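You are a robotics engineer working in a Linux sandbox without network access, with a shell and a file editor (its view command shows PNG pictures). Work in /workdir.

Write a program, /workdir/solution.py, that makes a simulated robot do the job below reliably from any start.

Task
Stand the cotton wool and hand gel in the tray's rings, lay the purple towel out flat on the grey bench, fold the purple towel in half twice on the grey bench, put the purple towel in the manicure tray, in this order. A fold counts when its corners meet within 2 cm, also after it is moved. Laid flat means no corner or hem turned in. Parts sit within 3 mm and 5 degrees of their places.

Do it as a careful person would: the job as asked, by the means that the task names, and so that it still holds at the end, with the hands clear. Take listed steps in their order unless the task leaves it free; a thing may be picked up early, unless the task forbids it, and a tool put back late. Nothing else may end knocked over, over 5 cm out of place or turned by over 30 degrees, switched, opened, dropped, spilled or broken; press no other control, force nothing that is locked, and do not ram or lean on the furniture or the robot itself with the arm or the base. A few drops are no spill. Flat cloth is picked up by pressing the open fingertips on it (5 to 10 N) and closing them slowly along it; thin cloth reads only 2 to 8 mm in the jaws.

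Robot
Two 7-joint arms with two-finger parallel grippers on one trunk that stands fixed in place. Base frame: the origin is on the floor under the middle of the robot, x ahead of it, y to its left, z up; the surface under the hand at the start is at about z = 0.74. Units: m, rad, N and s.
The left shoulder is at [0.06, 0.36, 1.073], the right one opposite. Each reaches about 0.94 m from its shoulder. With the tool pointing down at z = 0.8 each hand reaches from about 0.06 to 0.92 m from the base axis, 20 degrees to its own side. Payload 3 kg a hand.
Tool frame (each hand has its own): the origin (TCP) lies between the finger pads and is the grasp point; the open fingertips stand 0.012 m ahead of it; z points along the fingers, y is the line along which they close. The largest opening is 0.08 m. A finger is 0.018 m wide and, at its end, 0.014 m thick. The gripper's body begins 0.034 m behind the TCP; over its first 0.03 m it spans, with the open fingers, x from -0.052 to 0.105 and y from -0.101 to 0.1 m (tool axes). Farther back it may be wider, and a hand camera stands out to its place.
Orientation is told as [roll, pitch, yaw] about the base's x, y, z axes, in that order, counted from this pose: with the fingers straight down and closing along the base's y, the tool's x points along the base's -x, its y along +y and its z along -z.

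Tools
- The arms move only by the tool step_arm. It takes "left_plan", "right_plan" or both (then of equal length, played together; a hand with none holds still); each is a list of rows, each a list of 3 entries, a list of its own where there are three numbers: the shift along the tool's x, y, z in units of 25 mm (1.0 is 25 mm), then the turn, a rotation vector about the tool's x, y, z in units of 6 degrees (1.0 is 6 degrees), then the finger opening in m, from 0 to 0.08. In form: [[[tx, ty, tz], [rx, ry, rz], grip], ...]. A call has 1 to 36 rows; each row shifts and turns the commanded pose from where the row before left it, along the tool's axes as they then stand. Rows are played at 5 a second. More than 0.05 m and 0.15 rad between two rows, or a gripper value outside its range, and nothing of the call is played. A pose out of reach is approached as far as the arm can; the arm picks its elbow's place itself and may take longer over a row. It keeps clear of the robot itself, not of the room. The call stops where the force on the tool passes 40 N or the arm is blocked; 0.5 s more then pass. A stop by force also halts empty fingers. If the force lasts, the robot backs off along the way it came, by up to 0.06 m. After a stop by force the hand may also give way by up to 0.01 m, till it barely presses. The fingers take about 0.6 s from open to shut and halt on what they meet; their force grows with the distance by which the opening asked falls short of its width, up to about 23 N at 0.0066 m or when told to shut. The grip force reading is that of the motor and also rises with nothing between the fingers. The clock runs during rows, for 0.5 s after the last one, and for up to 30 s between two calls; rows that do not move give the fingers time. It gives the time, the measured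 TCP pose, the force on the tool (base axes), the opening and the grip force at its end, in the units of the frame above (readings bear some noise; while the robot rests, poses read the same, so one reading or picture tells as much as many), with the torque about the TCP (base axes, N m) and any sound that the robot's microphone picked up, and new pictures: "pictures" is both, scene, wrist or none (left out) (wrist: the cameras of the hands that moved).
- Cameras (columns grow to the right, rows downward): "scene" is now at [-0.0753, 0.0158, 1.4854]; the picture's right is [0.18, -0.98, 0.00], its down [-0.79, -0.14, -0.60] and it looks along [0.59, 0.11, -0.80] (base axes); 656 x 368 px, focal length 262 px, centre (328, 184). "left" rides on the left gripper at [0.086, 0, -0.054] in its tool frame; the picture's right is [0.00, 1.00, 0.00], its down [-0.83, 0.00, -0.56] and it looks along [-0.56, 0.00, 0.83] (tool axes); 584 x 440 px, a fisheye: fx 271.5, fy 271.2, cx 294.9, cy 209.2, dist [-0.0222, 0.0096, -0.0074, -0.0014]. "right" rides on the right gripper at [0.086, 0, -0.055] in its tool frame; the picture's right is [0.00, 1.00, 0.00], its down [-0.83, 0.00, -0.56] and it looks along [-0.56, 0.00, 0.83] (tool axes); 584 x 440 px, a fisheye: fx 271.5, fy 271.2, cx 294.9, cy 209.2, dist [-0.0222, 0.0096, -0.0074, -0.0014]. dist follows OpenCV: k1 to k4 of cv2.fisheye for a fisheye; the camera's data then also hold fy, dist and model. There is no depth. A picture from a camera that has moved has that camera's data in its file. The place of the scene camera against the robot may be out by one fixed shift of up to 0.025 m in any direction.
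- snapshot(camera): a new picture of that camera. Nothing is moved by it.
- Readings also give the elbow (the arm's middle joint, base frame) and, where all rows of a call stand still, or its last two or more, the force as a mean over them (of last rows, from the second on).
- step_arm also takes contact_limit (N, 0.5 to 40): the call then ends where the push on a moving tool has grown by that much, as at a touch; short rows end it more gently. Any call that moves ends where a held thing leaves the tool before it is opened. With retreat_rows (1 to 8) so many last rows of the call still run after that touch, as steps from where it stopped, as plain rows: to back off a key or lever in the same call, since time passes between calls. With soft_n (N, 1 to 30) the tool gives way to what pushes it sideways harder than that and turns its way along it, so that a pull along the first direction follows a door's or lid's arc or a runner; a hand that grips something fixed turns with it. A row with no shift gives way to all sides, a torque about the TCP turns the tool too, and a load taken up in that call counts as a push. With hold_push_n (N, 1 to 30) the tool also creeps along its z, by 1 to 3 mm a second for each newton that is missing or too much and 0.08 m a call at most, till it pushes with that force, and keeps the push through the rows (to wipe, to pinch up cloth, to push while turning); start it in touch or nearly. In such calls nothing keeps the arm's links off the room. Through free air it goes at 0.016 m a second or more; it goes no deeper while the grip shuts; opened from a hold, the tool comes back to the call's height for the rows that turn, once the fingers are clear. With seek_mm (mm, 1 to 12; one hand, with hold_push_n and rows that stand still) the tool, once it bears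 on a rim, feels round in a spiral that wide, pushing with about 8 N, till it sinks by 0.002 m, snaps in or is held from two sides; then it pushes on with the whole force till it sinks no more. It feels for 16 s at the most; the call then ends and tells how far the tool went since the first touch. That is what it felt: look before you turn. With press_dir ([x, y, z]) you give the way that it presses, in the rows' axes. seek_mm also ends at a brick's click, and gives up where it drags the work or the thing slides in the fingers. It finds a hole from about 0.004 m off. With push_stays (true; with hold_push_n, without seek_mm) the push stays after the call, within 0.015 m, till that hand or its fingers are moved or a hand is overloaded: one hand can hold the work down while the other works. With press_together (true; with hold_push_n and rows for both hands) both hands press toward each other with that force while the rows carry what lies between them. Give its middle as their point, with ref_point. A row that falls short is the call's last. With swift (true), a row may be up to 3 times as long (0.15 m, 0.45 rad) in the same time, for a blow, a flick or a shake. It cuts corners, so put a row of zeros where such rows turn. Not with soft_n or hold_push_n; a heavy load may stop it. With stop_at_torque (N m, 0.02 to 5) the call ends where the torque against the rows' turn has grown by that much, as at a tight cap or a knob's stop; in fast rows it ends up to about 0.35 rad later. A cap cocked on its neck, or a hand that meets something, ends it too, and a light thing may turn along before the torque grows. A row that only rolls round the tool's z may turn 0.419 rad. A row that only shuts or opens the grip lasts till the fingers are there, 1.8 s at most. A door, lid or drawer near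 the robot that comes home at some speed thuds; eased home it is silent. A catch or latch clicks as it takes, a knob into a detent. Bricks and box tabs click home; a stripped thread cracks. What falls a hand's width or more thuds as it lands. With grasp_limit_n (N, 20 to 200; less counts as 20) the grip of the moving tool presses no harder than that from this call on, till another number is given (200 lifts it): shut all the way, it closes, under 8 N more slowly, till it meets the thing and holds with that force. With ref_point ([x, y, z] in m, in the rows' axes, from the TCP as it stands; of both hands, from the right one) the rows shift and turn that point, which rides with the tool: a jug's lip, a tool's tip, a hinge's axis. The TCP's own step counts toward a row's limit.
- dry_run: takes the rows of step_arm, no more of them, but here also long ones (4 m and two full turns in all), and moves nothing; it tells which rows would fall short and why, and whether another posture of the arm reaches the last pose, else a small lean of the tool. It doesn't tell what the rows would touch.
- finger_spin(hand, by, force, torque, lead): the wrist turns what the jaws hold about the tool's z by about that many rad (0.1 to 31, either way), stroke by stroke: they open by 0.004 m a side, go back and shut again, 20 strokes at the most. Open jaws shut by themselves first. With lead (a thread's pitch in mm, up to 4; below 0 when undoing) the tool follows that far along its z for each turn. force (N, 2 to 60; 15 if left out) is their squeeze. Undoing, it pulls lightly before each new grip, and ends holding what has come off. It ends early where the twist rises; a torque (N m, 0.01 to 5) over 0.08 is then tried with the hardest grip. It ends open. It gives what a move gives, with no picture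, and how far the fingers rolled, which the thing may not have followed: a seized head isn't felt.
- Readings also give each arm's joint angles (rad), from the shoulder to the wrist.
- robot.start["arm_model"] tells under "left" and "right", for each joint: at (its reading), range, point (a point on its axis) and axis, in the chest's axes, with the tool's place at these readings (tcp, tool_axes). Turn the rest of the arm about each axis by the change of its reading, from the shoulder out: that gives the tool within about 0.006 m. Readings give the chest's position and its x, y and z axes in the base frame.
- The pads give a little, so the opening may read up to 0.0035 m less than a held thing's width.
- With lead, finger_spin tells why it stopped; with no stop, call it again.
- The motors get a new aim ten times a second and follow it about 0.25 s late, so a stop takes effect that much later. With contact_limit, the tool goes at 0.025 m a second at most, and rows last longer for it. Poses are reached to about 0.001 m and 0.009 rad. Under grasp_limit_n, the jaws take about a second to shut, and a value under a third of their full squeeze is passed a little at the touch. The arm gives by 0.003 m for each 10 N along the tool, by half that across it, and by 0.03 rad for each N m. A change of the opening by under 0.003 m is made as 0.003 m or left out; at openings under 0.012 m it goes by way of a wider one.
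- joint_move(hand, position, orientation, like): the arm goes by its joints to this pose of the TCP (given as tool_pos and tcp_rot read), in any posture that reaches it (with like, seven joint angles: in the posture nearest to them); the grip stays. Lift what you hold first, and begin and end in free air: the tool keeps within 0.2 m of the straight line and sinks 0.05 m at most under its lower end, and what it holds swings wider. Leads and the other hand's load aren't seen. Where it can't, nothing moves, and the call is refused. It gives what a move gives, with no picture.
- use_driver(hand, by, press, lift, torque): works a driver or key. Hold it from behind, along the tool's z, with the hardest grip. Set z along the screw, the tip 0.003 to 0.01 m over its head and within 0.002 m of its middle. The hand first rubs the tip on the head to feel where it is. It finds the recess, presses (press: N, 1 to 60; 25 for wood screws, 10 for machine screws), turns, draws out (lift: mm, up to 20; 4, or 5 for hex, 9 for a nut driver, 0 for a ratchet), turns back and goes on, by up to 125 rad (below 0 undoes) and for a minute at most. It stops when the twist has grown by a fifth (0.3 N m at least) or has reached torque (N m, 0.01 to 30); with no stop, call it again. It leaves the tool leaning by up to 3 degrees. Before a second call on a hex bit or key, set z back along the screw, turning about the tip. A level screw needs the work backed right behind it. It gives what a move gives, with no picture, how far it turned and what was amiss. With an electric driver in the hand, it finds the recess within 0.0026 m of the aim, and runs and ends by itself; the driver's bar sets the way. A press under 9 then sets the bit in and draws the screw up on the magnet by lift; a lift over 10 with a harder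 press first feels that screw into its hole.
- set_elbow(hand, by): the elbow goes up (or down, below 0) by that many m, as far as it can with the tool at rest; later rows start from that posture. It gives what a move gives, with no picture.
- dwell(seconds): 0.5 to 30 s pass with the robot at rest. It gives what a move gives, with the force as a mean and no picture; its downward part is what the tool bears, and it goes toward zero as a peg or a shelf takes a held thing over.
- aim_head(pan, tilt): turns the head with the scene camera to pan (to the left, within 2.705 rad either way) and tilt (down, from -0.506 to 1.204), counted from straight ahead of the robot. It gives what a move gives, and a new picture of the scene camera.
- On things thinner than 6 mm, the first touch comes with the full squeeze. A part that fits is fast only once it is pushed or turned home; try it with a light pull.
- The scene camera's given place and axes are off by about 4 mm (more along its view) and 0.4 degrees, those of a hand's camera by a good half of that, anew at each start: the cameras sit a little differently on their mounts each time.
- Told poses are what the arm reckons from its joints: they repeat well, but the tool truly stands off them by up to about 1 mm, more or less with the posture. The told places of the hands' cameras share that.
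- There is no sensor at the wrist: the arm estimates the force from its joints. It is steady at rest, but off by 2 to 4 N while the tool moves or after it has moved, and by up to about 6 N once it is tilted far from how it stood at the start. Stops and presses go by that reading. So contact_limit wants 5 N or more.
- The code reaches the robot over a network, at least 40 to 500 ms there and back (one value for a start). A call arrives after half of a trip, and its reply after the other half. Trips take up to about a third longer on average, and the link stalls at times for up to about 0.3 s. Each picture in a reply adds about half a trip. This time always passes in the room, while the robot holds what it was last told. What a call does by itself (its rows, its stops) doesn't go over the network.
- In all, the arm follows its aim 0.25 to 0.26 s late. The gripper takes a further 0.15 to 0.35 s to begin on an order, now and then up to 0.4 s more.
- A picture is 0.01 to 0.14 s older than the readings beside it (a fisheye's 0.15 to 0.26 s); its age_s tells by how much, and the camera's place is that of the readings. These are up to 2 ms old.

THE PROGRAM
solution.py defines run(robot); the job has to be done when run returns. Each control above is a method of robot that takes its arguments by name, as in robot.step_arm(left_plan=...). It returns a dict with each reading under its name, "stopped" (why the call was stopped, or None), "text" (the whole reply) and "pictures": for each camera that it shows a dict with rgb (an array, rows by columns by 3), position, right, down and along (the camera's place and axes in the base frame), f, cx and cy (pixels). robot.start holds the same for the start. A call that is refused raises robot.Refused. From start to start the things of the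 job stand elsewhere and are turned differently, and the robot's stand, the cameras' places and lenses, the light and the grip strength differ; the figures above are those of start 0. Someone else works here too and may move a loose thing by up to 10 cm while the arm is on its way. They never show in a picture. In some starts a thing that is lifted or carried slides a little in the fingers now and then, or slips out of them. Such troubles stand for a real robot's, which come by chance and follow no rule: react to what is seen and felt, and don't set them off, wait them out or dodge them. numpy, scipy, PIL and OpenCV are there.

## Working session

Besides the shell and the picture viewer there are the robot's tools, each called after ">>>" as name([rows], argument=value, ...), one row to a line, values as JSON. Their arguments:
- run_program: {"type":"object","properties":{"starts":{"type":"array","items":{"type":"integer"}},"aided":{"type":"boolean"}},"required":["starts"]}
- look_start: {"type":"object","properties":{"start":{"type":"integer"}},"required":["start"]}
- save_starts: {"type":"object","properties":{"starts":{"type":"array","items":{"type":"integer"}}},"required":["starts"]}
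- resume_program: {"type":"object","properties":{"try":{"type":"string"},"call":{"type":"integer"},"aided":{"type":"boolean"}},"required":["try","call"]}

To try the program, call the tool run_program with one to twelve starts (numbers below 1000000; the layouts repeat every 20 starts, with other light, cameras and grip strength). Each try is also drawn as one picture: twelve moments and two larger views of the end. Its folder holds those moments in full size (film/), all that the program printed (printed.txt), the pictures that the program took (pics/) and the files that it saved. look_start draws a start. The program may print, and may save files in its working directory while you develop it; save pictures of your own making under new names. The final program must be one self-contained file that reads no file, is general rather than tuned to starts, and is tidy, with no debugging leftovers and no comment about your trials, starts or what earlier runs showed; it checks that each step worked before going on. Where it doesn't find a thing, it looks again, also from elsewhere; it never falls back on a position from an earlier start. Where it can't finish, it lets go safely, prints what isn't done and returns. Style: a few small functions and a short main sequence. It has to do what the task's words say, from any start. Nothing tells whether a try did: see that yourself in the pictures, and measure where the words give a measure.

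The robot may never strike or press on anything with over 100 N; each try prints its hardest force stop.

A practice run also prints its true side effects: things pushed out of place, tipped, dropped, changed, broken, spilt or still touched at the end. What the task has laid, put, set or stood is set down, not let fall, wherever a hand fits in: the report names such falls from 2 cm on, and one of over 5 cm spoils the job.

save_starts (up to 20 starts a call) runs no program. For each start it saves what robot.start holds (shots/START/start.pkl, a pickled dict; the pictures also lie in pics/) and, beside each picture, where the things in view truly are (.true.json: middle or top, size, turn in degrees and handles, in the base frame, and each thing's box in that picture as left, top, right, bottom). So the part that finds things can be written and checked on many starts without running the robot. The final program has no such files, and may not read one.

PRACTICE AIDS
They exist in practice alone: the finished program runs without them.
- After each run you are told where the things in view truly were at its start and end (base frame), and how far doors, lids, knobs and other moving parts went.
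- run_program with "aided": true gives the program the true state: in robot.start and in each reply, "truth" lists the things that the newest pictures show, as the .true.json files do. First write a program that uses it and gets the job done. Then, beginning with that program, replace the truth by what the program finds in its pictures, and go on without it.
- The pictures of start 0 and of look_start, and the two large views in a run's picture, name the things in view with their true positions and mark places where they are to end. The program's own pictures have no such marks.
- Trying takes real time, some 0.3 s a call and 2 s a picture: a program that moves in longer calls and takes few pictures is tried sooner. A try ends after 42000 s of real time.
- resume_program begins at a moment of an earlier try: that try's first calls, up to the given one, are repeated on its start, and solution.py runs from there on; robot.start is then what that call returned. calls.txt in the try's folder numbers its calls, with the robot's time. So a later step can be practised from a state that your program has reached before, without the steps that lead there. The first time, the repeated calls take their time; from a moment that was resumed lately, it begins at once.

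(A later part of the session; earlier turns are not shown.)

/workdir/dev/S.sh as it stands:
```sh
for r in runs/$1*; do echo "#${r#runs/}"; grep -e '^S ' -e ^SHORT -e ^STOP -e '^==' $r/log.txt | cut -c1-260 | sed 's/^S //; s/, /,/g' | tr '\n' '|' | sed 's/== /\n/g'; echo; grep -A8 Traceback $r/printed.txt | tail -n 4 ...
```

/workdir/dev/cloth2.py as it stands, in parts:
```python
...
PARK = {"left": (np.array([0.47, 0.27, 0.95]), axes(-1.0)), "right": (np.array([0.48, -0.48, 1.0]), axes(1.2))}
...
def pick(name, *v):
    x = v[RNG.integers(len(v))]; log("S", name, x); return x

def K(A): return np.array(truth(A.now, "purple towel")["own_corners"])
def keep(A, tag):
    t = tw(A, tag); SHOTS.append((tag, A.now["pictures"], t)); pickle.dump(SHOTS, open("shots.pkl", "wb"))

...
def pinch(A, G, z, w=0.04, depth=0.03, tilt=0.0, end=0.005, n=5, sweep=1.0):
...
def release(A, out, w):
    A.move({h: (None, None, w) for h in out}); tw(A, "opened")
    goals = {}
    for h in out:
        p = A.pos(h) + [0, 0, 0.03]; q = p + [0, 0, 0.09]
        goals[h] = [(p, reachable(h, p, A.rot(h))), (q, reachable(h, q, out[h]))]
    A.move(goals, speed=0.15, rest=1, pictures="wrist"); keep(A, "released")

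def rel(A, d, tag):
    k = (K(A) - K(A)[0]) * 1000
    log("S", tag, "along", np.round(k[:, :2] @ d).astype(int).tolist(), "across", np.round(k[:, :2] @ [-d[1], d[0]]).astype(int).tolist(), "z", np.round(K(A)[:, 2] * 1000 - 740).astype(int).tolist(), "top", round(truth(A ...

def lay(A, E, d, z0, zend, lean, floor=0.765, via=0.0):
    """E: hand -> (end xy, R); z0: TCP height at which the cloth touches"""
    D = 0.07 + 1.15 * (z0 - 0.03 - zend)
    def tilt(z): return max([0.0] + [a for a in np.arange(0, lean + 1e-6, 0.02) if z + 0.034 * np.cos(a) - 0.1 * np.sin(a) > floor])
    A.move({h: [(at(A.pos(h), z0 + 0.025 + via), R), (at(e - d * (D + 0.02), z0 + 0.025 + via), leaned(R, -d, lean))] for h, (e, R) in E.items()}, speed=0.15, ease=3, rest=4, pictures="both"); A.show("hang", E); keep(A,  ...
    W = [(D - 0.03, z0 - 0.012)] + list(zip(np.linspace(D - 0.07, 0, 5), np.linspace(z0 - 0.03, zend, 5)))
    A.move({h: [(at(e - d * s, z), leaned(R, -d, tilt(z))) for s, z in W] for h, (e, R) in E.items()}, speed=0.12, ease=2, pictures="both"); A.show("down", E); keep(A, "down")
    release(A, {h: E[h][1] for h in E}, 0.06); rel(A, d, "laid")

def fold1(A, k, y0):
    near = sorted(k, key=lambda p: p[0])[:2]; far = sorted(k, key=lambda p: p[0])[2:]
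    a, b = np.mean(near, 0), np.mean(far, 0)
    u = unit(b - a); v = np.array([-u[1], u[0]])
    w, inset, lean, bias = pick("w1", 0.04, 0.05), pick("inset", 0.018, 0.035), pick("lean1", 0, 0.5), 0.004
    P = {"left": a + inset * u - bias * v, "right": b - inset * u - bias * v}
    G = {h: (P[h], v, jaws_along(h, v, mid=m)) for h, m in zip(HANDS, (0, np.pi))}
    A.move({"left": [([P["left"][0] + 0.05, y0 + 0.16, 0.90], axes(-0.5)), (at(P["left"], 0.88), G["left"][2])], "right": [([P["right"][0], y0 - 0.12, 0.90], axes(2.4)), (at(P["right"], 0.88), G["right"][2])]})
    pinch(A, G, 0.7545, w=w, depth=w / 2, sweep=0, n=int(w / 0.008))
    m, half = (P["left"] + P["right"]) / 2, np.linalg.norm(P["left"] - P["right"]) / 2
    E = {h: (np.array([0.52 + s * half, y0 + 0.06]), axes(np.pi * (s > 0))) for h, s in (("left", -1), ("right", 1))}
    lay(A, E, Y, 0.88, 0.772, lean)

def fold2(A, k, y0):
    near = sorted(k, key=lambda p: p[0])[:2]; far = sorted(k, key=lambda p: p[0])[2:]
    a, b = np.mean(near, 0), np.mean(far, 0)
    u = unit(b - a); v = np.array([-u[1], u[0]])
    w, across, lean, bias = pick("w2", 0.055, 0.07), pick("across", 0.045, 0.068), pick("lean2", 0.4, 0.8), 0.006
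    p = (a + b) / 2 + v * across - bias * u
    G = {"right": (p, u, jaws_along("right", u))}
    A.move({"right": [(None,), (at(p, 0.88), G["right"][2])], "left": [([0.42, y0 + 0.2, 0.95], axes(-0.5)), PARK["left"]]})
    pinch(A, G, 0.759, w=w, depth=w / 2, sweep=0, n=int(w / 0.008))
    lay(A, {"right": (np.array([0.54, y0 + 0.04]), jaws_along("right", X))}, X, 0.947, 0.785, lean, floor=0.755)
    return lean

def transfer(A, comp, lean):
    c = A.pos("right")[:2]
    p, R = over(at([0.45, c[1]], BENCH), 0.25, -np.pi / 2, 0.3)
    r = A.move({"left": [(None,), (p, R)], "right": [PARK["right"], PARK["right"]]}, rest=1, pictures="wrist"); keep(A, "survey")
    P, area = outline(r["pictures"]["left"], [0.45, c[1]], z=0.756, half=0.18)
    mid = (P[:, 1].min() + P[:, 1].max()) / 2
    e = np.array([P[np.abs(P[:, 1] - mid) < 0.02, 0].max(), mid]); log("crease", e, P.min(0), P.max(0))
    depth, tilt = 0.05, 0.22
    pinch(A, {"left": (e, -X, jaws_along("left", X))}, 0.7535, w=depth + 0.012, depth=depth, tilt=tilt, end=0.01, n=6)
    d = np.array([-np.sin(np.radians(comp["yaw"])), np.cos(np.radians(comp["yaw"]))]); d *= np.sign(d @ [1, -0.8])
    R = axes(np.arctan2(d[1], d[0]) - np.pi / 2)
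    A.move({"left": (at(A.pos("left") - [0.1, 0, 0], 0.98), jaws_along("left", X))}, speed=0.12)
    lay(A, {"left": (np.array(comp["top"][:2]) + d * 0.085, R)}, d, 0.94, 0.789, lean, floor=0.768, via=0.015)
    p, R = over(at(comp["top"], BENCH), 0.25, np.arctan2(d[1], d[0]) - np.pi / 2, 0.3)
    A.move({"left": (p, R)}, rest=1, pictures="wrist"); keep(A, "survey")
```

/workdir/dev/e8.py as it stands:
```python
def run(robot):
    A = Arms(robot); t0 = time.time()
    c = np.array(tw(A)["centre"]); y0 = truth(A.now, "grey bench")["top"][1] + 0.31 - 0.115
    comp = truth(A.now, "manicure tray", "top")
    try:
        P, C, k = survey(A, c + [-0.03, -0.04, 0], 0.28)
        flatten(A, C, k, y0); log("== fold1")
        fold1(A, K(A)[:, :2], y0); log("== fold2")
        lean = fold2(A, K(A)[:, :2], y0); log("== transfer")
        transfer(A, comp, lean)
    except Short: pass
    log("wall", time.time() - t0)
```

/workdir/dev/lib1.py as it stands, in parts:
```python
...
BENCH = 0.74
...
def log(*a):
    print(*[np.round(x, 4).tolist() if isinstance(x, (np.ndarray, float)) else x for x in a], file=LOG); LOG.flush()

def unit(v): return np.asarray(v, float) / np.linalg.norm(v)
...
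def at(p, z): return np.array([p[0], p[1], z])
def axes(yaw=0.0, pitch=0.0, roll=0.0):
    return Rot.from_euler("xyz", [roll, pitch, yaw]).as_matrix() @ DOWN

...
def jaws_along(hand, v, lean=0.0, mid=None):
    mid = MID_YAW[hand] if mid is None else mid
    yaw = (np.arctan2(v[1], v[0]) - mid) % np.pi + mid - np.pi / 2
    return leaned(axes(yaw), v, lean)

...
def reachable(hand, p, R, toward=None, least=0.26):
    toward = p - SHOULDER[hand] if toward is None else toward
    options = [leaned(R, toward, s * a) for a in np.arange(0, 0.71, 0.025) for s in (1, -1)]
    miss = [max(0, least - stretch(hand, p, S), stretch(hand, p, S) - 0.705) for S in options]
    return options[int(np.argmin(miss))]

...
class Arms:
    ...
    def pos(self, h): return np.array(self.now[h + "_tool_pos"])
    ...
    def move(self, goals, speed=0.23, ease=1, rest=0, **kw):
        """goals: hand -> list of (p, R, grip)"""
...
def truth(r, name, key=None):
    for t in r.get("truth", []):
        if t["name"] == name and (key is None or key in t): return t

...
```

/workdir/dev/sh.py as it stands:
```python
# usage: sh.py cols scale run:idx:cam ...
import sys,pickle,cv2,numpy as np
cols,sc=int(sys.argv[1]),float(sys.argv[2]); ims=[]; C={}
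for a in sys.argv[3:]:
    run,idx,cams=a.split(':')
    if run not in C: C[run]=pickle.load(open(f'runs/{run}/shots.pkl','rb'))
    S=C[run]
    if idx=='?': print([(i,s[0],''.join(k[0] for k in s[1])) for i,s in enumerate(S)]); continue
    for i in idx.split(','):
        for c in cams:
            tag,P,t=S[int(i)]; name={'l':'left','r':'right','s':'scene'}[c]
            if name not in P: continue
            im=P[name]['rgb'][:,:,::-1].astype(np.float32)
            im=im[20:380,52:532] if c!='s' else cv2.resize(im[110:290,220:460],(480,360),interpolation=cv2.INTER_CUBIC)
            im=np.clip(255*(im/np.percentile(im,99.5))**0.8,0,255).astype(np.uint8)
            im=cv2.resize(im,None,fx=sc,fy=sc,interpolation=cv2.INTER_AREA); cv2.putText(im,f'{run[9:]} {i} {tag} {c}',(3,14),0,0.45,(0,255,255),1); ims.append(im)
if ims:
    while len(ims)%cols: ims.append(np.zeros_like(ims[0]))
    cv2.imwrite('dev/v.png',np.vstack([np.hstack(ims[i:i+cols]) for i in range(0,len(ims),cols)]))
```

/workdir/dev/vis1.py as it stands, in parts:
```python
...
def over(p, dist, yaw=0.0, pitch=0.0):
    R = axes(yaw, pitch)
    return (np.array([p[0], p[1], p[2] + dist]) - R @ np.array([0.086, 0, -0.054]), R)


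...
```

```bash
cd /workdir
python3 - <<'E'
s=open('dev/cloth2.py').read()
a=s.index('def fold2')
s=s[:a].replace('w, inset, lean, bias = pick("w1", 0.04, 0.05), pick("inset", 0.018, 0.035), pick("lean1", 0, 0.5), 0.004','w, inset, lean, bias = 0.05, 0.025, 0, 0.003').replace('0.52 + s * half','0.54 + s * half')+'''def fold2(A, k, y0):
    near = sorted(k, key=lambda p: p[0])[:2]; far = sorted(k, key=lambda p: p[0])[2:]
    a, b = np.mean(near, 0), np.mean(far, 0)
    u = unit(b - a); v = np.array([-u[1], u[0]])
    depth, across = pick("depth2", 0.033, 0.045), pick("across", 0.03, 0.05)
    e, T = b + v * across, a + v * across
    R = jaws_along("right", u)
    A.move({"right": [(None,), (at(e, 0.88), R)], "left": [([0.42, y0 + 0.2, 0.95], axes(-0.5)), PARK["left"]]})
    pinch(A, {"right": (e, -u, R)}, 0.7535, w=depth + 0.012, depth=depth, tilt=0.12, end=0.008); rel(A, u, "pinched")
    M, r = (e + T) / 2, np.linalg.norm(e - T) / 2 - (depth - 0.012)
    pts = [at(M + u * r * f * np.cos(np.radians(g)), 0.765 + r * f * np.sin(np.radians(g))) for g, f in [(20, 0.95), (50, 0.85), (90, 0.86), (125, 0.93), (150, 0.97), (168, 0.99)]] + [at(M - u * r, 0.776)]
    k0 = K(A)
    A.move({"right": [(p, reachable("right", p, R, X, 0.25)) for p in pts]}, speed=0.14, ease=2, pictures="wrist"); keep(A, "down"); rel(A, u, "down"); log("S o", round(A.now["right_opening"] * 1000, 1), "dragged", np.round((K(A) - k0)[0] * 1000))
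    p = A.pos("right"); U = at(u, 0)
    A.move({"right": (p - 0.012 * U, None, 0.04)}, speed=0.02, rest=1, pictures="wrist"); keep(A, "opened"); rel(A, u, "opened")
    pts = [p - (depth + 0.012) * U, p - (depth + 0.025) * U + [0, 0, 0.025], p - 0.02 * U + [0, 0, 0.12]]
    A.move({"right": [(q, reachable("right", q, R, X, 0.25)) for q in pts]}, speed=0.08, rest=1, pictures="wrist"); keep(A, "brushed"); rel(A, u, "brushed")
    return u, v

def transfer(A, comp, u, v):
    k = K(A)[:, :2]; c = k.mean(0)
    p, R = over(at(c + [0.05, 0.03], BENCH), 0.2, np.pi / 2, 0.3)
    r = A.move({"left": [(None,), (p, R)], "right": [PARK["right"], PARK["right"]]}, rest=1, pictures="wrist"); keep(A, "survey")
    w, across = pick("w3", 0.06, 0.078), pick("across3", 0.04, 0.06)
    e = c + v * across + u * (((k - c) @ u).max() + 0.012)
    R = jaws_along("left", u, mid=np.pi / 2)
    pinch(A, {"left": (e, u, R)}, 0.768, w=w, depth=w / 2, sweep=0, end=0.012, n=7); rel(A, u, "pinched") if False else None
    rel(A, u, "pinched")
    d = np.array([-np.sin(np.radians(comp["yaw"])), np.cos(np.radians(comp["yaw"]))]); d *= np.sign(d @ [1, -0.8])
    R = axes(np.arctan2(d[1], d[0]) - np.pi / 2)
    A.move({"left": [(A.pos("left") + [0.01, 0, 0.05],), (at(A.pos("left") + [0.10, 0, 0], 0.97),), (at(A.pos("left") + [0.10, 0.08, 0], 0.97), axes(0))]}, speed=0.12)
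    side = np.array([-d[1], d[0]]) * (0.068 - across)
    lay(A, {"left": (np.array(comp["top"][:2]) + d * 0.07 + side, R)}, d, 0.925, 0.783, 0, via=0.02)
    p, R = over(at(comp["top"], BENCH), 0.25, np.arctan2(d[1], d[0]) - np.pi / 2, 0.3)
    A.move({"left": (p, R)}, rest=1, pictures="wrist"); keep(A, "survey")
'''
s=s.replace('''e = c + v * across + u * (((k - c) @ u).max() + 0.012)''','''e = c + v * across + u * (((k - c) @ u).max() + 0.012)''').replace('''pinch(A, {"left": (e, u, R)}, 0.768, w=w, depth=w / 2, sweep=0, end=0.012, n=7); rel(A, u, "pinched") if False else None''','''pinch(A, {"left": (e, u, R)}, 0.768, w=w, depth=w, sweep=0, end=0.012, n=7)''')
s=s.replace('release(A, {h: E[h][1] for h in E}, 0.06)','release(A, {h: E[h][1] for h in E}, 0.075)')
s=s.replace('''"z", np.round(K(A)[:, 2] * 1000 - 740).astype(int).tolist(), "top", round(truth(A.now, "purple towel")["top_z"] * 1000 - 740))''','''"z", np.round(K(A)[:, 2] * 1000 - 740).astype(int).tolist(), "top", round(truth(A.now, "purple towel")["top_z"] * 1000 - 740))''').replace('"along", np.round(k[:, :2] @ d).astype(int).tolist(), "across", np.round(k[:, :2] @ [-d[1], d[0]]).astype(int).tolist()','"a", np.round(k[1:, :2] @ d).astype(int).tolist(), "c", np.round(k[1:, :2] @ [-d[1], d[0]]).astype(int).tolist()')
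open('dev/cloth2.py','w').write(s)
s=open('dev/e8.py').read()
s=s.replace('lean = fold2','u, v = fold2').replace('comp, lean)','comp, u, v)')
open('dev/e8.py','w').write(s)
E
grep -n "def pinch" -A5 dev/cloth2.py | head; cat dev/lib1.py dev/vis1.py dev/cloth2.py dev/e8.py > solution.py; python3 -c "import ast;ast.parse(open('solution.py').read())"; python3 dev/sh.py 4 0.62 013_start100:2,3:lr 013_start108:7,12,13,19:l  013_start108:9,10:r 013_start108:14,15:l
```

```text
19:def pinch(A, G, z, w=0.04, depth=0.03, tilt=0.0, end=0.005, n=5, sweep=1.0):
20-    def pose(h, o, k=0):
21-        e, v, R = G[h]
22-        off = depth - (sweep * o + (1 - sweep) * w) / 2
23-        return at(e + v * off + np.array([-v[1], v[0]]) * 0.0005 * (k % 2) * (1 - sweep), z + (o / 2 + 0.014) * np.sin(tilt)), leaned(R, v, tilt)
24-    goals = {}Traceback (most recent call last):
  File "/workdir/dev/sh.py", line 11, in <module>
    tag,P,t=S[int(i)]; name={'l':'left','r':'right','s':'scene'}[c]
            ~^^^^^^^^
IndexError: list index out of range
```

View /workdir/dev/v.png

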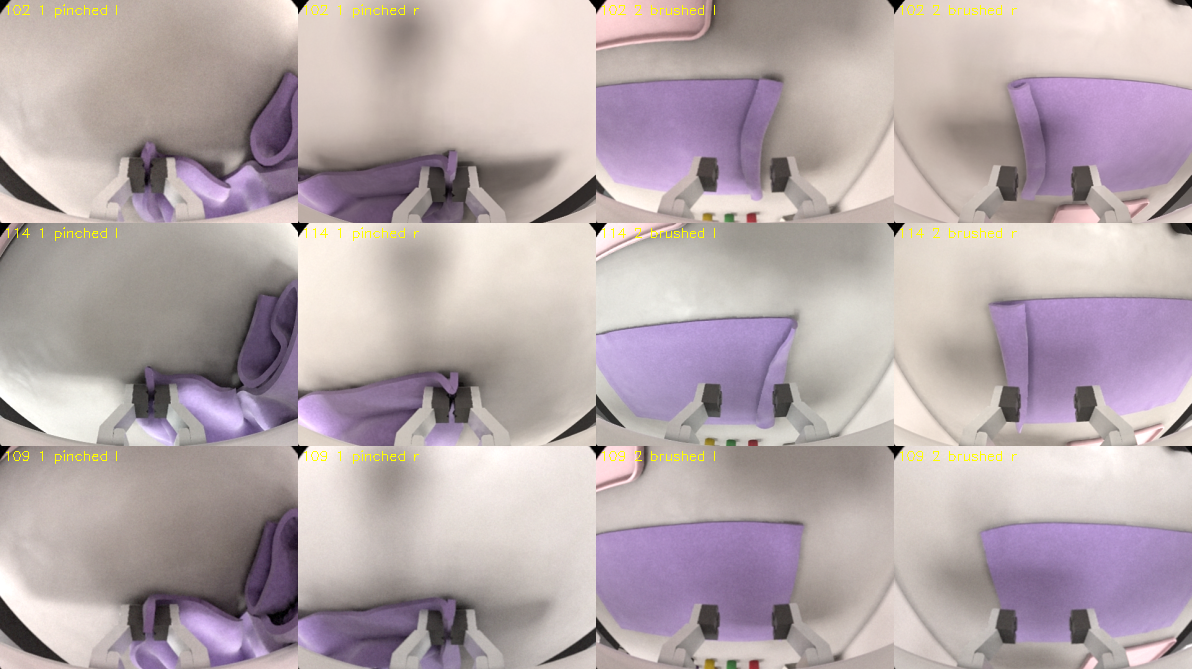

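>>> run_program(starts=[101,103,104,107,110,113], aided=true)

```text
start 101: the program ran to its end; ended at 96 s after 33 calls; force stops 0; side effects: none; picture: runs/014_start101/film.png
truly, at the start (base frame, m): manicure tray middle [0.558, 0.272, 0.75], turned -90.0 degrees; cotton wool jar middle [0.533, 0.51, 0.774], turned -100.0 degrees; hand gel bottle middle [0.43, 0.478, 0.784], turned -105.0 degrees; purple towel middle [0.51, -0.133, 0.76], its own corners [[0.564, -0.098, 0.743], [0.498, -0.03, 0.743], [0.402, -0.053, 0.745], [0.455, -0.313, 0.753]], 35% lying open; grey bench top [0.647, -0.31, 0.74], turned 90.0 degrees; manicure tray top [0.559, 0.228, 0.744], turned 90.0 degrees; yellow powder jar middle [0.611, -0.39, 0.761], turned -90.0 degrees; black powder jar middle [0.546, -0.39, 0.761], turned -90.0 degrees; green lacquer bottle middle [0.676, -0.39, 0.774], turned -90.0 degrees; red lacquer bottle middle [0.741, -0.39, 0.774], turned -90.0 degrees; beige powder jar middle [0.611, -0.455, 0.761], turned -90.0 degrees; purple powder jar middle [0.546, -0.455, 0.761], turned -90.0 degrees; orange lacquer bottle middle [0.676, -0.455, 0.774], turned -90.0 degrees; blue lacquer bottle middle [0.741, -0.455, 0.774], turned -90.0 degrees; stepped side middle [0.639, -0.519, 0.801], turned -90.0 degrees; stepped side middle [0.639, -0.571, 0.801], turned -90.0 degrees
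truly, at the end (base frame, m): manicure tray middle [0.558, 0.272, 0.75], turned -90.0 degrees; cotton wool jar middle [0.533, 0.51, 0.774], turned -100.0 degrees; hand gel bottle middle [0.43, 0.478, 0.784], turned -105.0 degrees; purple towel middle [0.593, 0.233, 0.764], its own corners [[0.628, 0.292, 0.753], [0.607, 0.276, 0.748], [0.678, 0.281, 0.747], [0.613, 0.285, 0.747]], 22% lying open; grey bench top [0.647, -0.31, 0.74], turned 90.0 degrees; manicure tray top [0.559, 0.228, 0.744], turned 90.0 degrees; purple powder jar middle [0.546, -0.455, 0.761], turned -90.0 degrees; black powder jar middle [0.546, -0.39, 0.761], turned -90.0 degrees; beige powder jar middle [0.611, -0.455, 0.761], turned -90.0 degrees; stepped side middle [0.639, -0.519, 0.801], turned -90.0 degrees; yellow powder jar middle [0.611, -0.39, 0.761], turned -90.0 degrees; stepped side middle [0.639, -0.571, 0.801], turned -90.0 degrees; slotted block middle [0.639, -0.545, 0.748], turned -90.0 degrees; orange lacquer bottle middle [0.676, -0.455, 0.774], turned -90.0 degrees; silver glitter pot middle [0.551, -0.665, 0.753], turned -90.0 degrees; green lacquer bottle middle [0.676, -0.39, 0.774], turned -90.0 degrees

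start 103: the program ran to its end; ended at 100 s after 33 calls; force stops 0; side effects: none; picture: runs/014_start103/film.png
truly, at the start (base frame, m): manicure tray middle [0.504, 0.308, 0.75], turned -96.0 degrees; cotton wool jar middle [0.5, 0.557, 0.774], turned -74.0 degrees; hand gel bottle middle [0.411, 0.505, 0.784], turned -104.0 degrees; purple towel middle [0.499, -0.025, 0.761], its own corners [[0.56, 0.004, 0.743], [0.517, 0.081, 0.743], [0.413, 0.075, 0.745], [0.415, -0.188, 0.753]], 33% lying open; grey bench top [0.647, -0.26, 0.74], turned 90.0 degrees; manicure tray top [0.5, 0.265, 0.744], turned 84.0 degrees; black powder jar middle [0.546, -0.34, 0.761], turned -90.0 degrees; yellow powder jar middle [0.611, -0.34, 0.761], turned -90.0 degrees; green lacquer bottle middle [0.676, -0.34, 0.774], turned -90.0 degrees; purple powder jar middle [0.546, -0.405, 0.761], turned -90.0 degrees; beige powder jar middle [0.611, -0.405, 0.761], turned -90.0 degrees; red lacquer bottle middle [0.741, -0.34, 0.774], turned -90.0 degrees; orange lacquer bottle middle [0.676, -0.405, 0.774], turned -90.0 degrees; blue lacquer bottle middle [0.741, -0.405, 0.774], turned -90.0 degrees; stepped side middle [0.639, -0.469, 0.801], turned -90.0 degrees
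truly, at the end (base frame, m): manicure tray middle [0.504, 0.308, 0.75], turned -96.0 degrees; cotton wool jar middle [0.5, 0.557, 0.774], turned -74.0 degrees; hand gel bottle middle [0.411, 0.505, 0.784], turned -104.0 degrees; purple towel middle [0.49, 0.286, 0.761], its own corners [[0.538, 0.35, 0.752], [0.509, 0.347, 0.749], [0.588, 0.329, 0.747], [0.527, 0.345, 0.747]], 23% lying open; grey bench top [0.647, -0.26, 0.74], turned 90.0 degrees; manicure tray top [0.5, 0.265, 0.744], turned 84.0 degrees; purple powder jar middle [0.546, -0.405, 0.761], turned -90.0 degrees; stepped side middle [0.639, -0.469, 0.801], turned -90.0 degrees; stepped side middle [0.639, -0.521, 0.801], turned -90.0 degrees; beige powder jar middle [0.611, -0.405, 0.761], turned -90.0 degrees; black powder jar middle [0.546, -0.34, 0.761], turned -90.0 degrees; silver glitter pot middle [0.551, -0.615, 0.753], turned -90.0 degrees; slotted block middle [0.639, -0.495, 0.748], turned -90.0 degrees; yellow powder jar middle [0.611, -0.34, 0.761], turned -90.0 degrees; orange lacquer bottle middle [0.676, -0.405, 0.774], turned -90.0 degrees; gold glitter pot middle [0.551, -0.685, 0.753], turned -90.0 degrees

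start 104: the program ran to its end; ended at 96 s after 33 calls; force stops 0; side effects: none; picture: runs/014_start104/film.png
truly, at the start (base frame, m): manicure tray middle [0.477, 0.251, 0.75], turned -93.0 degrees; cotton wool jar middle [0.539, 0.506, 0.774], turned -76.0 degrees; hand gel bottle middle [0.425, 0.469, 0.784], turned -102.0 degrees; purple towel middle [0.506, -0.053, 0.761], its own corners [[0.56, -0.017, 0.743], [0.492, 0.046, 0.743], [0.395, 0.026, 0.748], [0.457, -0.232, 0.75]], 33% lying open; grey bench top [0.647, -0.31, 0.74], turned 90.0 degrees; manicure tray top [0.475, 0.207, 0.744], turned 87.0 degrees; black powder jar middle [0.546, -0.39, 0.761], turned -90.0 degrees; yellow powder jar middle [0.611, -0.39, 0.761], turned -90.0 degrees; green lacquer bottle middle [0.676, -0.39, 0.774], turned -90.0 degrees; red lacquer bottle middle [0.741, -0.39, 0.774], turned -90.0 degrees
truly, at the end (base frame, m): manicure tray middle [0.477, 0.251, 0.75], turned -93.0 degrees; cotton wool jar middle [0.539, 0.506, 0.774], turned -76.0 degrees; hand gel bottle middle [0.425, 0.469, 0.784], turned -102.0 degrees; purple towel middle [0.499, 0.221, 0.761], its own corners [[0.568, 0.276, 0.753], [0.543, 0.254, 0.748], [0.608, 0.264, 0.748], [0.559, 0.281, 0.747]], 24% lying open; grey bench top [0.647, -0.31, 0.74], turned 90.0 degrees; manicure tray top [0.475, 0.207, 0.744], turned 87.0 degrees; purple powder jar middle [0.546, -0.455, 0.761], turned -90.0 degrees; black powder jar middle [0.546, -0.39, 0.761], turned -90.0 degrees; beige powder jar middle [0.611, -0.455, 0.761], turned -90.0 degrees; stepped side middle [0.639, -0.519, 0.801], turned -90.0 degrees; yellow powder jar middle [0.611, -0.39, 0.761],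 turned -90.0 degrees; stepped side middle [0.639, -0.571, 0.801], turned -90.0 degrees; slotted block middle [0.639, -0.545, 0.748], turned -90.0 degrees; orange lacquer bottle middle [0.676, -0.455, 0.774], turned -90.0 degrees; silver glitter pot middle [0.551, -0.665, 0.753], turned -90.0 degrees; green lacquer bottle middle [0.676, -0.39, 0.774], turned -90.0 degrees

start 107: the program ran to its end; ended at 104 s after 33 calls; force stops 0; side effects: none; picture: runs/014_start107/film.png
truly, at the start (base frame, m): manicure tray middle [0.534, 0.255, 0.75], turned -101.0 degrees; cotton wool jar middle [0.536, 0.497, 0.774], turned -87.0 degrees; hand gel bottle middle [0.429, 0.493, 0.784], turned -103.0 degrees; purple towel middle [0.536, -0.093, 0.761], its own corners [[0.589, -0.059, 0.743], [0.521, 0.012, 0.743], [0.431, -0.01, 0.744], [0.477, -0.269, 0.753]], 36% lying open; grey bench top [0.647, -0.31, 0.74], turned 90.0 degrees; manicure tray top [0.526, 0.212, 0.744], turned 79.0 degrees; yellow powder jar middle [0.611, -0.39, 0.761], turned -90.0 degrees; green lacquer bottle middle [0.676, -0.39, 0.774], turned -90.0 degrees; black powder jar middle [0.546, -0.39, 0.761], turned -90.0 degrees; red lacquer bottle middle [0.741, -0.39, 0.774], turned -90.0 degrees; beige powder jar middle [0.611, -0.455, 0.761], turned -90.0 degrees; orange lacquer bottle middle [0.676, -0.455, 0.774], turned -90.0 degrees; purple powder jar middle [0.546, -0.455, 0.761], turned -90.0 degrees; blue lacquer bottle middle [0.741, -0.455, 0.774], turned -90.0 degrees; stepped side middle [0.639, -0.519, 0.801], turned -90.0 degrees; slotted block middle [0.639, -0.545, 0.748], turned -90.0 degrees
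truly, at the end (base frame, m): manicure tray middle [0.534, 0.255, 0.75], turned -101.0 degrees; cotton wool jar middle [0.536, 0.497, 0.774], turned -87.0 degrees; hand gel bottle middle [0.429, 0.493, 0.784], turned -103.0 degrees; purple towel middle [0.556, 0.222, 0.764], its own corners [[0.605, 0.277, 0.753], [0.567, 0.269, 0.747], [0.651, 0.258, 0.75], [0.59, 0.276, 0.747]], 23% lying open; grey bench top [0.647, -0.31, 0.74], turned 90.0 degrees; manicure tray top [0.526, 0.212, 0.744], turned 79.0 degrees; purple powder jar middle [0.546, -0.455, 0.761], turned -90.0 degrees; black powder jar middle [0.546, -0.39, 0.761], turned -90.0 degrees; beige powder jar middle [0.611, -0.455, 0.761], turned -90.0 degrees; stepped side middle [0.639, -0.519, 0.801], turned -90.0 degrees; yellow powder jar middle [0.611, -0.39, 0.761], turned -90.0 degrees; stepped side middle [0.639, -0.571, 0.801], turned -90.0 degrees; slotted block middle [0.639, -0.545, 0.748], turned -90.0 degrees; orange lacquer bottle middle [0.676, -0.455, 0.774], turned -90.0 degrees; silver glitter pot middle [0.551, -0.665, 0.753], turned -90.0 degrees; green lacquer bottle middle [0.676, -0.39, 0.774], turned -90.0 degrees

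start 110: the program ran to its end; ended at 108 s after 33 calls; force stops 0; side effects: none; picture: runs/014_start110/film.png
truly, at the start (base frame, m): manicure tray middle [0.464, 0.257, 0.75], turned -99.0 degrees; cotton wool jar middle [0.504, 0.5, 0.774], turned -93.0 degrees; hand gel bottle middle [0.411, 0.483, 0.784], turned -97.0 degrees; purple towel middle [0.486, -0.085, 0.761], its own corners [[0.553, -0.063, 0.743], [0.502, 0.017, 0.743], [0.419, 0.033, 0.758], [0.378, -0.227, 0.752]], 33% lying open; grey bench top [0.647, -0.31, 0.74], turned 90.0 degrees; manicure tray top [0.457, 0.214, 0.744], turned 81.0 degrees; black powder jar middle [0.546, -0.39, 0.761], turned -90.0 degrees; yellow powder jar middle [0.611, -0.39, 0.761], turned -90.0 degrees; green lacquer bottle middle [0.676, -0.39, 0.774], turned -90.0 degrees; red lacquer bottle middle [0.741, -0.39, 0.774], turned -90.0 degrees; purple powder jar middle [0.546, -0.455, 0.761], turned -90.0 degrees; beige powder jar middle [0.611, -0.455, 0.761], turned -90.0 degrees; orange lacquer bottle middle [0.676, -0.455, 0.774], turned -90.0 degrees
truly, at the end (base frame, m): manicure tray middle [0.464, 0.257, 0.75], turned -99.0 degrees; cotton wool jar middle [0.504, 0.5, 0.774], turned -93.0 degrees; hand gel bottle middle [0.411, 0.483, 0.784], turned -97.0 degrees; purple towel middle [0.473, 0.225, 0.763], its own corners [[0.5, 0.283, 0.753], [0.478, 0.278, 0.748], [0.591, 0.262, 0.747], [0.492, 0.288, 0.747]], 23% lying open; grey bench top [0.647, -0.31, 0.74], turned 90.0 degrees; manicure tray top [0.457, 0.214, 0.744], turned 81.0 degrees; purple powder jar middle [0.546, -0.455, 0.761], turned -90.0 degrees; black powder jar middle [0.546, -0.39, 0.761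], turned -90.0 degrees; beige powder jar middle [0.611, -0.455, 0.761], turned -90.0 degrees; stepped side middle [0.639, -0.519, 0.801], turned -90.0 degrees; yellow powder jar middle [0.611, -0.39, 0.761], turned -90.0 degrees; stepped side middle [0.639, -0.571, 0.801], turned -90.0 degrees; slotted block middle [0.639, -0.545, 0.748], turned -90.0 degrees; orange lacquer bottle middle [0.676, -0.455, 0.774], turned -90.0 degrees; silver glitter pot middle [0.551, -0.665, 0.753], turned -90.0 degrees; green lacquer bottle middle [0.676, -0.39, 0.774], turned -90.0 degrees

start 113: the program ran to its end; ended at 82 s after 28 calls; force stops 0; side effects: mt towel is still touched; picture: runs/014_start113/film.png
truly, at the start (base frame, m): manicure tray middle [0.433, 0.148, 0.75], turned -92.0 degrees; cotton wool jar middle [0.544, 0.399, 0.774], turned -103.0 degrees; hand gel bottle middle [0.41, 0.385, 0.784], turned -84.0 degrees; purple towel middle [0.547, -0.261, 0.76], its own corners [[0.598, -0.215, 0.743], [0.527, -0.156, 0.743], [0.436, -0.192, 0.76], [0.517, -0.443, 0.753]], 33% lying open; grey bench top [0.647, -0.41, 0.74], turned 90.0 degrees; manicure tray top [0.432, 0.104, 0.744], turned 88.0 degrees; black powder jar middle [0.546, -0.49, 0.761], turned -90.0 degrees; yellow powder jar middle [0.611, -0.49, 0.761], turned -90.0 degrees; green lacquer bottle middle [0.676, -0.49, 0.774], turned -90.0 degrees; purple powder jar middle [0.546, -0.555, 0.761], turned -90.0 degrees; beige powder jar middle [0.611, -0.555, 0.761], turned -90.0 degrees; red lacquer bottle middle [0.741, -0.49, 0.774], turned -90.0 degrees; orange lacquer bottle middle [0.676, -0.555, 0.774], turned -90.0 degrees; stepped side middle [0.639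, -0.619, 0.801], turned -90.0 degrees; blue lacquer bottle middle [0.741, -0.555, 0.774], turned -90.0 degrees; stepped side middle [0.639, -0.671, 0.801], turned -90.0 degrees
truly, at the end (base frame, m): manicure tray middle [0.433, 0.148, 0.75], turned -92.0 degrees; cotton wool jar middle [0.544, 0.399, 0.774], turned -103.0 degrees; hand gel bottle middle [0.41, 0.385, 0.784], turned -84.0 degrees; purple towel middle [0.578, -0.205, 0.821], its own corners [[0.51, -0.239, 0.752], [0.509, -0.229, 0.743], [0.605, -0.329, 0.801], [0.494, -0.21, 0.754]], 16% lying open; grey bench top [0.647, -0.41, 0.74], turned 90.0 degrees; black powder jar middle [0.546, -0.49, 0.761], turned -90.0 degrees; purple powder jar middle [0.546, -0.555, 0.761], turned -90.0 degrees; yellow powder jar middle [0.611, -0.49, 0.761], turned -90.0 degrees; beige powder jar middle [0.611, -0.555, 0.761], turned -90.0 degrees; green lacquer bottle middle [0.676, -0.49, 0.774], turned -90.0 degrees; stepped side middle [0.639, -0.619, 0.801], turned -90.0 degrees; orange lacquer bottle middle [0.676, -0.555, 0.774], turned -90.0 degrees; stepped side middle [0.639, -0.671, 0.801], turned -90.0 degrees; slotted block middle [0.639, -0.645, 0.748], turned -90.0 degrees; red lacquer bottle middle [0.741, -0.49, 0.774], turned -90.0 degrees; blue lacquer bottle middle [0.741, -0.555, 0.774], turned -90.0 degrees
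```

```bash
cd /workdir; sh dev/S.sh 014
```

```text
#014_start101
pinch F [3,1] o [5.8,4.5] dt 2.4|flat 1.0 [319.0,327.0,758.0,755.0] [5.0,3.0,3.0,14.0]|
fold1|pinch F [5,5] o [3.9,4.2] dt 5.0|hang a [13,16,-6] c [-6,-435,-433] z [29,27,26,26] top 165|laid a [20,16,2] c [-2,-437,-436] z [9,3,3,12] top 33|
fold2|depth2 0.045|across 0.05|pinch F [1] o [5.8] dt 2.0|pinched a [1,404,401] c [20,34,12] z [9,3,28,41] top 41|down a [0,36,8] c [19,34,18] z [9,3,49,61] top 61|o 5.6 dragged [1.0,0.0,0.0]|opened a [1,1,-31] c [19,37,12] z [9,3,38,33] top 59|brushed a [0,-11,-34] c [19,20,5] z [8,3,20,5] top 41|
transfer|w3 0.078|across3 0.06|pinch F [4] o [15.1] dt 4.1|pinched a [1,-1,-31] c [18,23,7] z [7,3,23,6] top 48|hang a [-6,17,12] c [-20,-18,-11] z [165,150,194,140] top 247|laid a [-21,50,-15] c [-16,-11,-7] z [13,8,7,7] top 69|
#014_start103
pinch F [6,4] o [4.3,4.2] dt 2.0|flat 1.0 [320.0,328.0,762.0,754.0] [5.0,4.0,4.0,13.0]|
fold1|pinch F [5,5] o [8.2,4.1] dt 9.0|hang a [12,17,-15] c [-4,-431,-430] z [25,24,25,28] top 163|laid a [12,14,-1] c [-1,-433,-433] z [11,3,9,14] top 36|
fold2|depth2 0.045|across 0.05|pinch F [2] o [9.1] dt 2.0|pinched a [1,405,419] c [13,22,17] z [11,3,5,10] top 40|down a [1,50,60] c [13,23,13] z [10,3,23,31] top 61|o 9.0 dragged [1.0,1.0,-1.0]|opened a [0,39,-26] c [13,15,5] z [9,3,26,51] top 55|brushed a [1,-29,-43] c [13,9,3] z [8,3,17,5] top 33|
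transfer|w3 0.06|across3 0.04|pinch F [2] o [15.0] dt 3.8|pinched a [-1,-24,-39] c [12,10,1] z [7,2,19,8] top 39|hang a [-10,22,7] c [-4,-19,-7] z [187,168,191,160] top 238|laid a [-29,52,-10] c [-6,-16,-6] z [12,9,7,7] top 46|
#014_start104
pinch F [5,5] o [2.6,5.3] dt 2.0|flat 1.0 [305.0,307.0,739.0,742.0] [3.0,6.0,3.0,11.0]|
fold1|pinch F [4,3] o [3.8,4.1] dt 4.2|hang a [17,14,-11] c [-4,-434,-431] z [27,26,29,29] top 165|laid a [12,14,2] c [0,-434,-433] z [10,3,3,14] top 34|
fold2|depth2 0.033|across 0.05|pinch F [0] o [6.2] dt 2.0|pinched a [-1,411,412] c [12,25,4] z [10,3,20,37] top 37|down a [-1,20,-9] c [12,28,11] z [9,3,45,55] top 58|o 5.8 dragged [0.0,0.0,-1.0]|opened a [0,-5,-35] c [12,8,7] z [8,3,42,31] top 57|brushed a [0,-22,-37] c [12,7,5] z [8,3,16,4] top 36|
transfer|w3 0.06|across3 0.04|pinch F [4] o [13.7] dt 3.5|pinched a [-5,-17,-31] c [11,6,2] z [10,3,18,7] top 43|hang a [4,14,13] c [-29,-4,2] z [187,166,192,168] top 241|laid a [-24,41,-9] c [-23,-10,5] z [13,8,8,7] top 56|
#014_start107
pinch F [2,4] o [3.4,3.4] dt 2.1|flat 1.0 [305.0,311.0,747.0,741.0] [3.0,3.0,3.0,7.0]|
fold1|pinch F [2,3] o [3.8,4.2] dt 4.0|hang a [14,10,-8] c [-3,-436,-431] z [27,26,28,31] top 165|laid a [11,17,2] c [-2,-437,-435] z [10,3,4,9] top 38|
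fold2|depth2 0.045|across 0.05|pinch F [-1] o [6.8] dt 2.1|pinched a [2,398,399] c [11,26,13] z [9,3,25,40] top 40|down a [2,36,23] c [12,25,14] z [7,3,39,60] top 60|o 6.1 dragged [0.0,0.0,-2.0]|opened a [1,12,-30] c [11,23,15] z [9,3,41,42] top 55|brushed a [2,-4,-35] c [11,16,12] z [6,3,22,3] top 57|
transfer|w3 0.078|across3 0.04|pinch F [2] o [17.9] dt 5.2|pinched a [-7,0,-36] c [11,18,14] z [10,3,19,10] top 54|hang a [-12,6,18] c [-12,-14,-3] z [188,163,204,158] top 248|laid a [-36,49,-15] c [-15,-10,-4] z [13,7,10,7] top 68|
#014_start110
pinch F [3,2] o [3.1,6.0] dt 2.3|flat 1.0 [323.0,303.0,738.0,756.0] [5.0,4.0,3.0,13.0]|
fold1|pinch F [5,4] o [4.3,4.8] dt 5.5|hang a [19,14,-8] c [-5,-437,-433] z [27,28,27,26] top 165|laid a [12,13,2] c [-1,-435,-433] z [10,3,3,15] top 43|
fold2|depth2 0.033|across 0.03|pinch F [0] o [7.2] dt 2.2|pinched a [0,405,399] c [12,16,5] z [10,3,4,38] top 43|down a [0,20,8] c [12,16,5] z [6,2,23,55] top 55|o 7.2 dragged [1.0,0.0,-4.0]|opened a [0,-7,-25] c [12,14,5] z [9,3,42,49] top 54|brushed a [0,-22,-40] c [12,13,4] z [8,3,17,5] top 45|
transfer|w3 0.078|across3 0.04|pinch F [3] o [18.0] dt 4.1|pinched a [1,-14,-36] c [12,14,5] z [8,3,22,7] top 48|hang a [-15,15,9] c [-8,2,7] z [170,157,189,148] top 242|laid a [-21,93,-9] c [-8,-7,4] z [13,8,7,7] top 59|
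#014_start113
pinch F [4,2] o [2.9,5.8] dt 1.9|flat 1.0 [324.0,320.0,753.0,758.0] [5.0,7.0,3.0,13.0]|
fold1|pinch F [6,5] o [4.3,4.9] dt 5.1|hang a [13,11,-9] c [-7,-436,-433] z [27,26,29,27] top 165|laid a [10,15,1] c [1,-434,-433] z [13,3,3,14] top 36|
fold2|depth2 0.045|across 0.03|pinch F [-1] o [4.1] dt 1.9|pinched a [-1,400,388] c [9,19,4] z [13,3,4,38] top 39|down a [0,189,27] c [9,-63,5] z [13,3,3,51] top 51|o 3.8 dragged [-1.0,0.0,0.0]|opened a [0,188,6] c [9,-65,9] z [13,3,3,44] top 49|brushed a [1,179,-18] c [9,-67,23] z [12,3,3,30] top 48|
transfer|w3 0.078|across3 0.06|pinch F [3] o [7.2] dt 8.0|pinched a [0,187,-13] c [10,-69,25] z [12,3,3,29] top 45|SHORT 0.0858 ['left hand out of reach,approached as far as the arm can: row 9 (row 9: joint 7 at its end (1 is at the shoulder); short by 0.015 m and 0.0 rad)'] [[1.312,1.496,-1.653,0.817,1.571,1.681,2.068]]|
```

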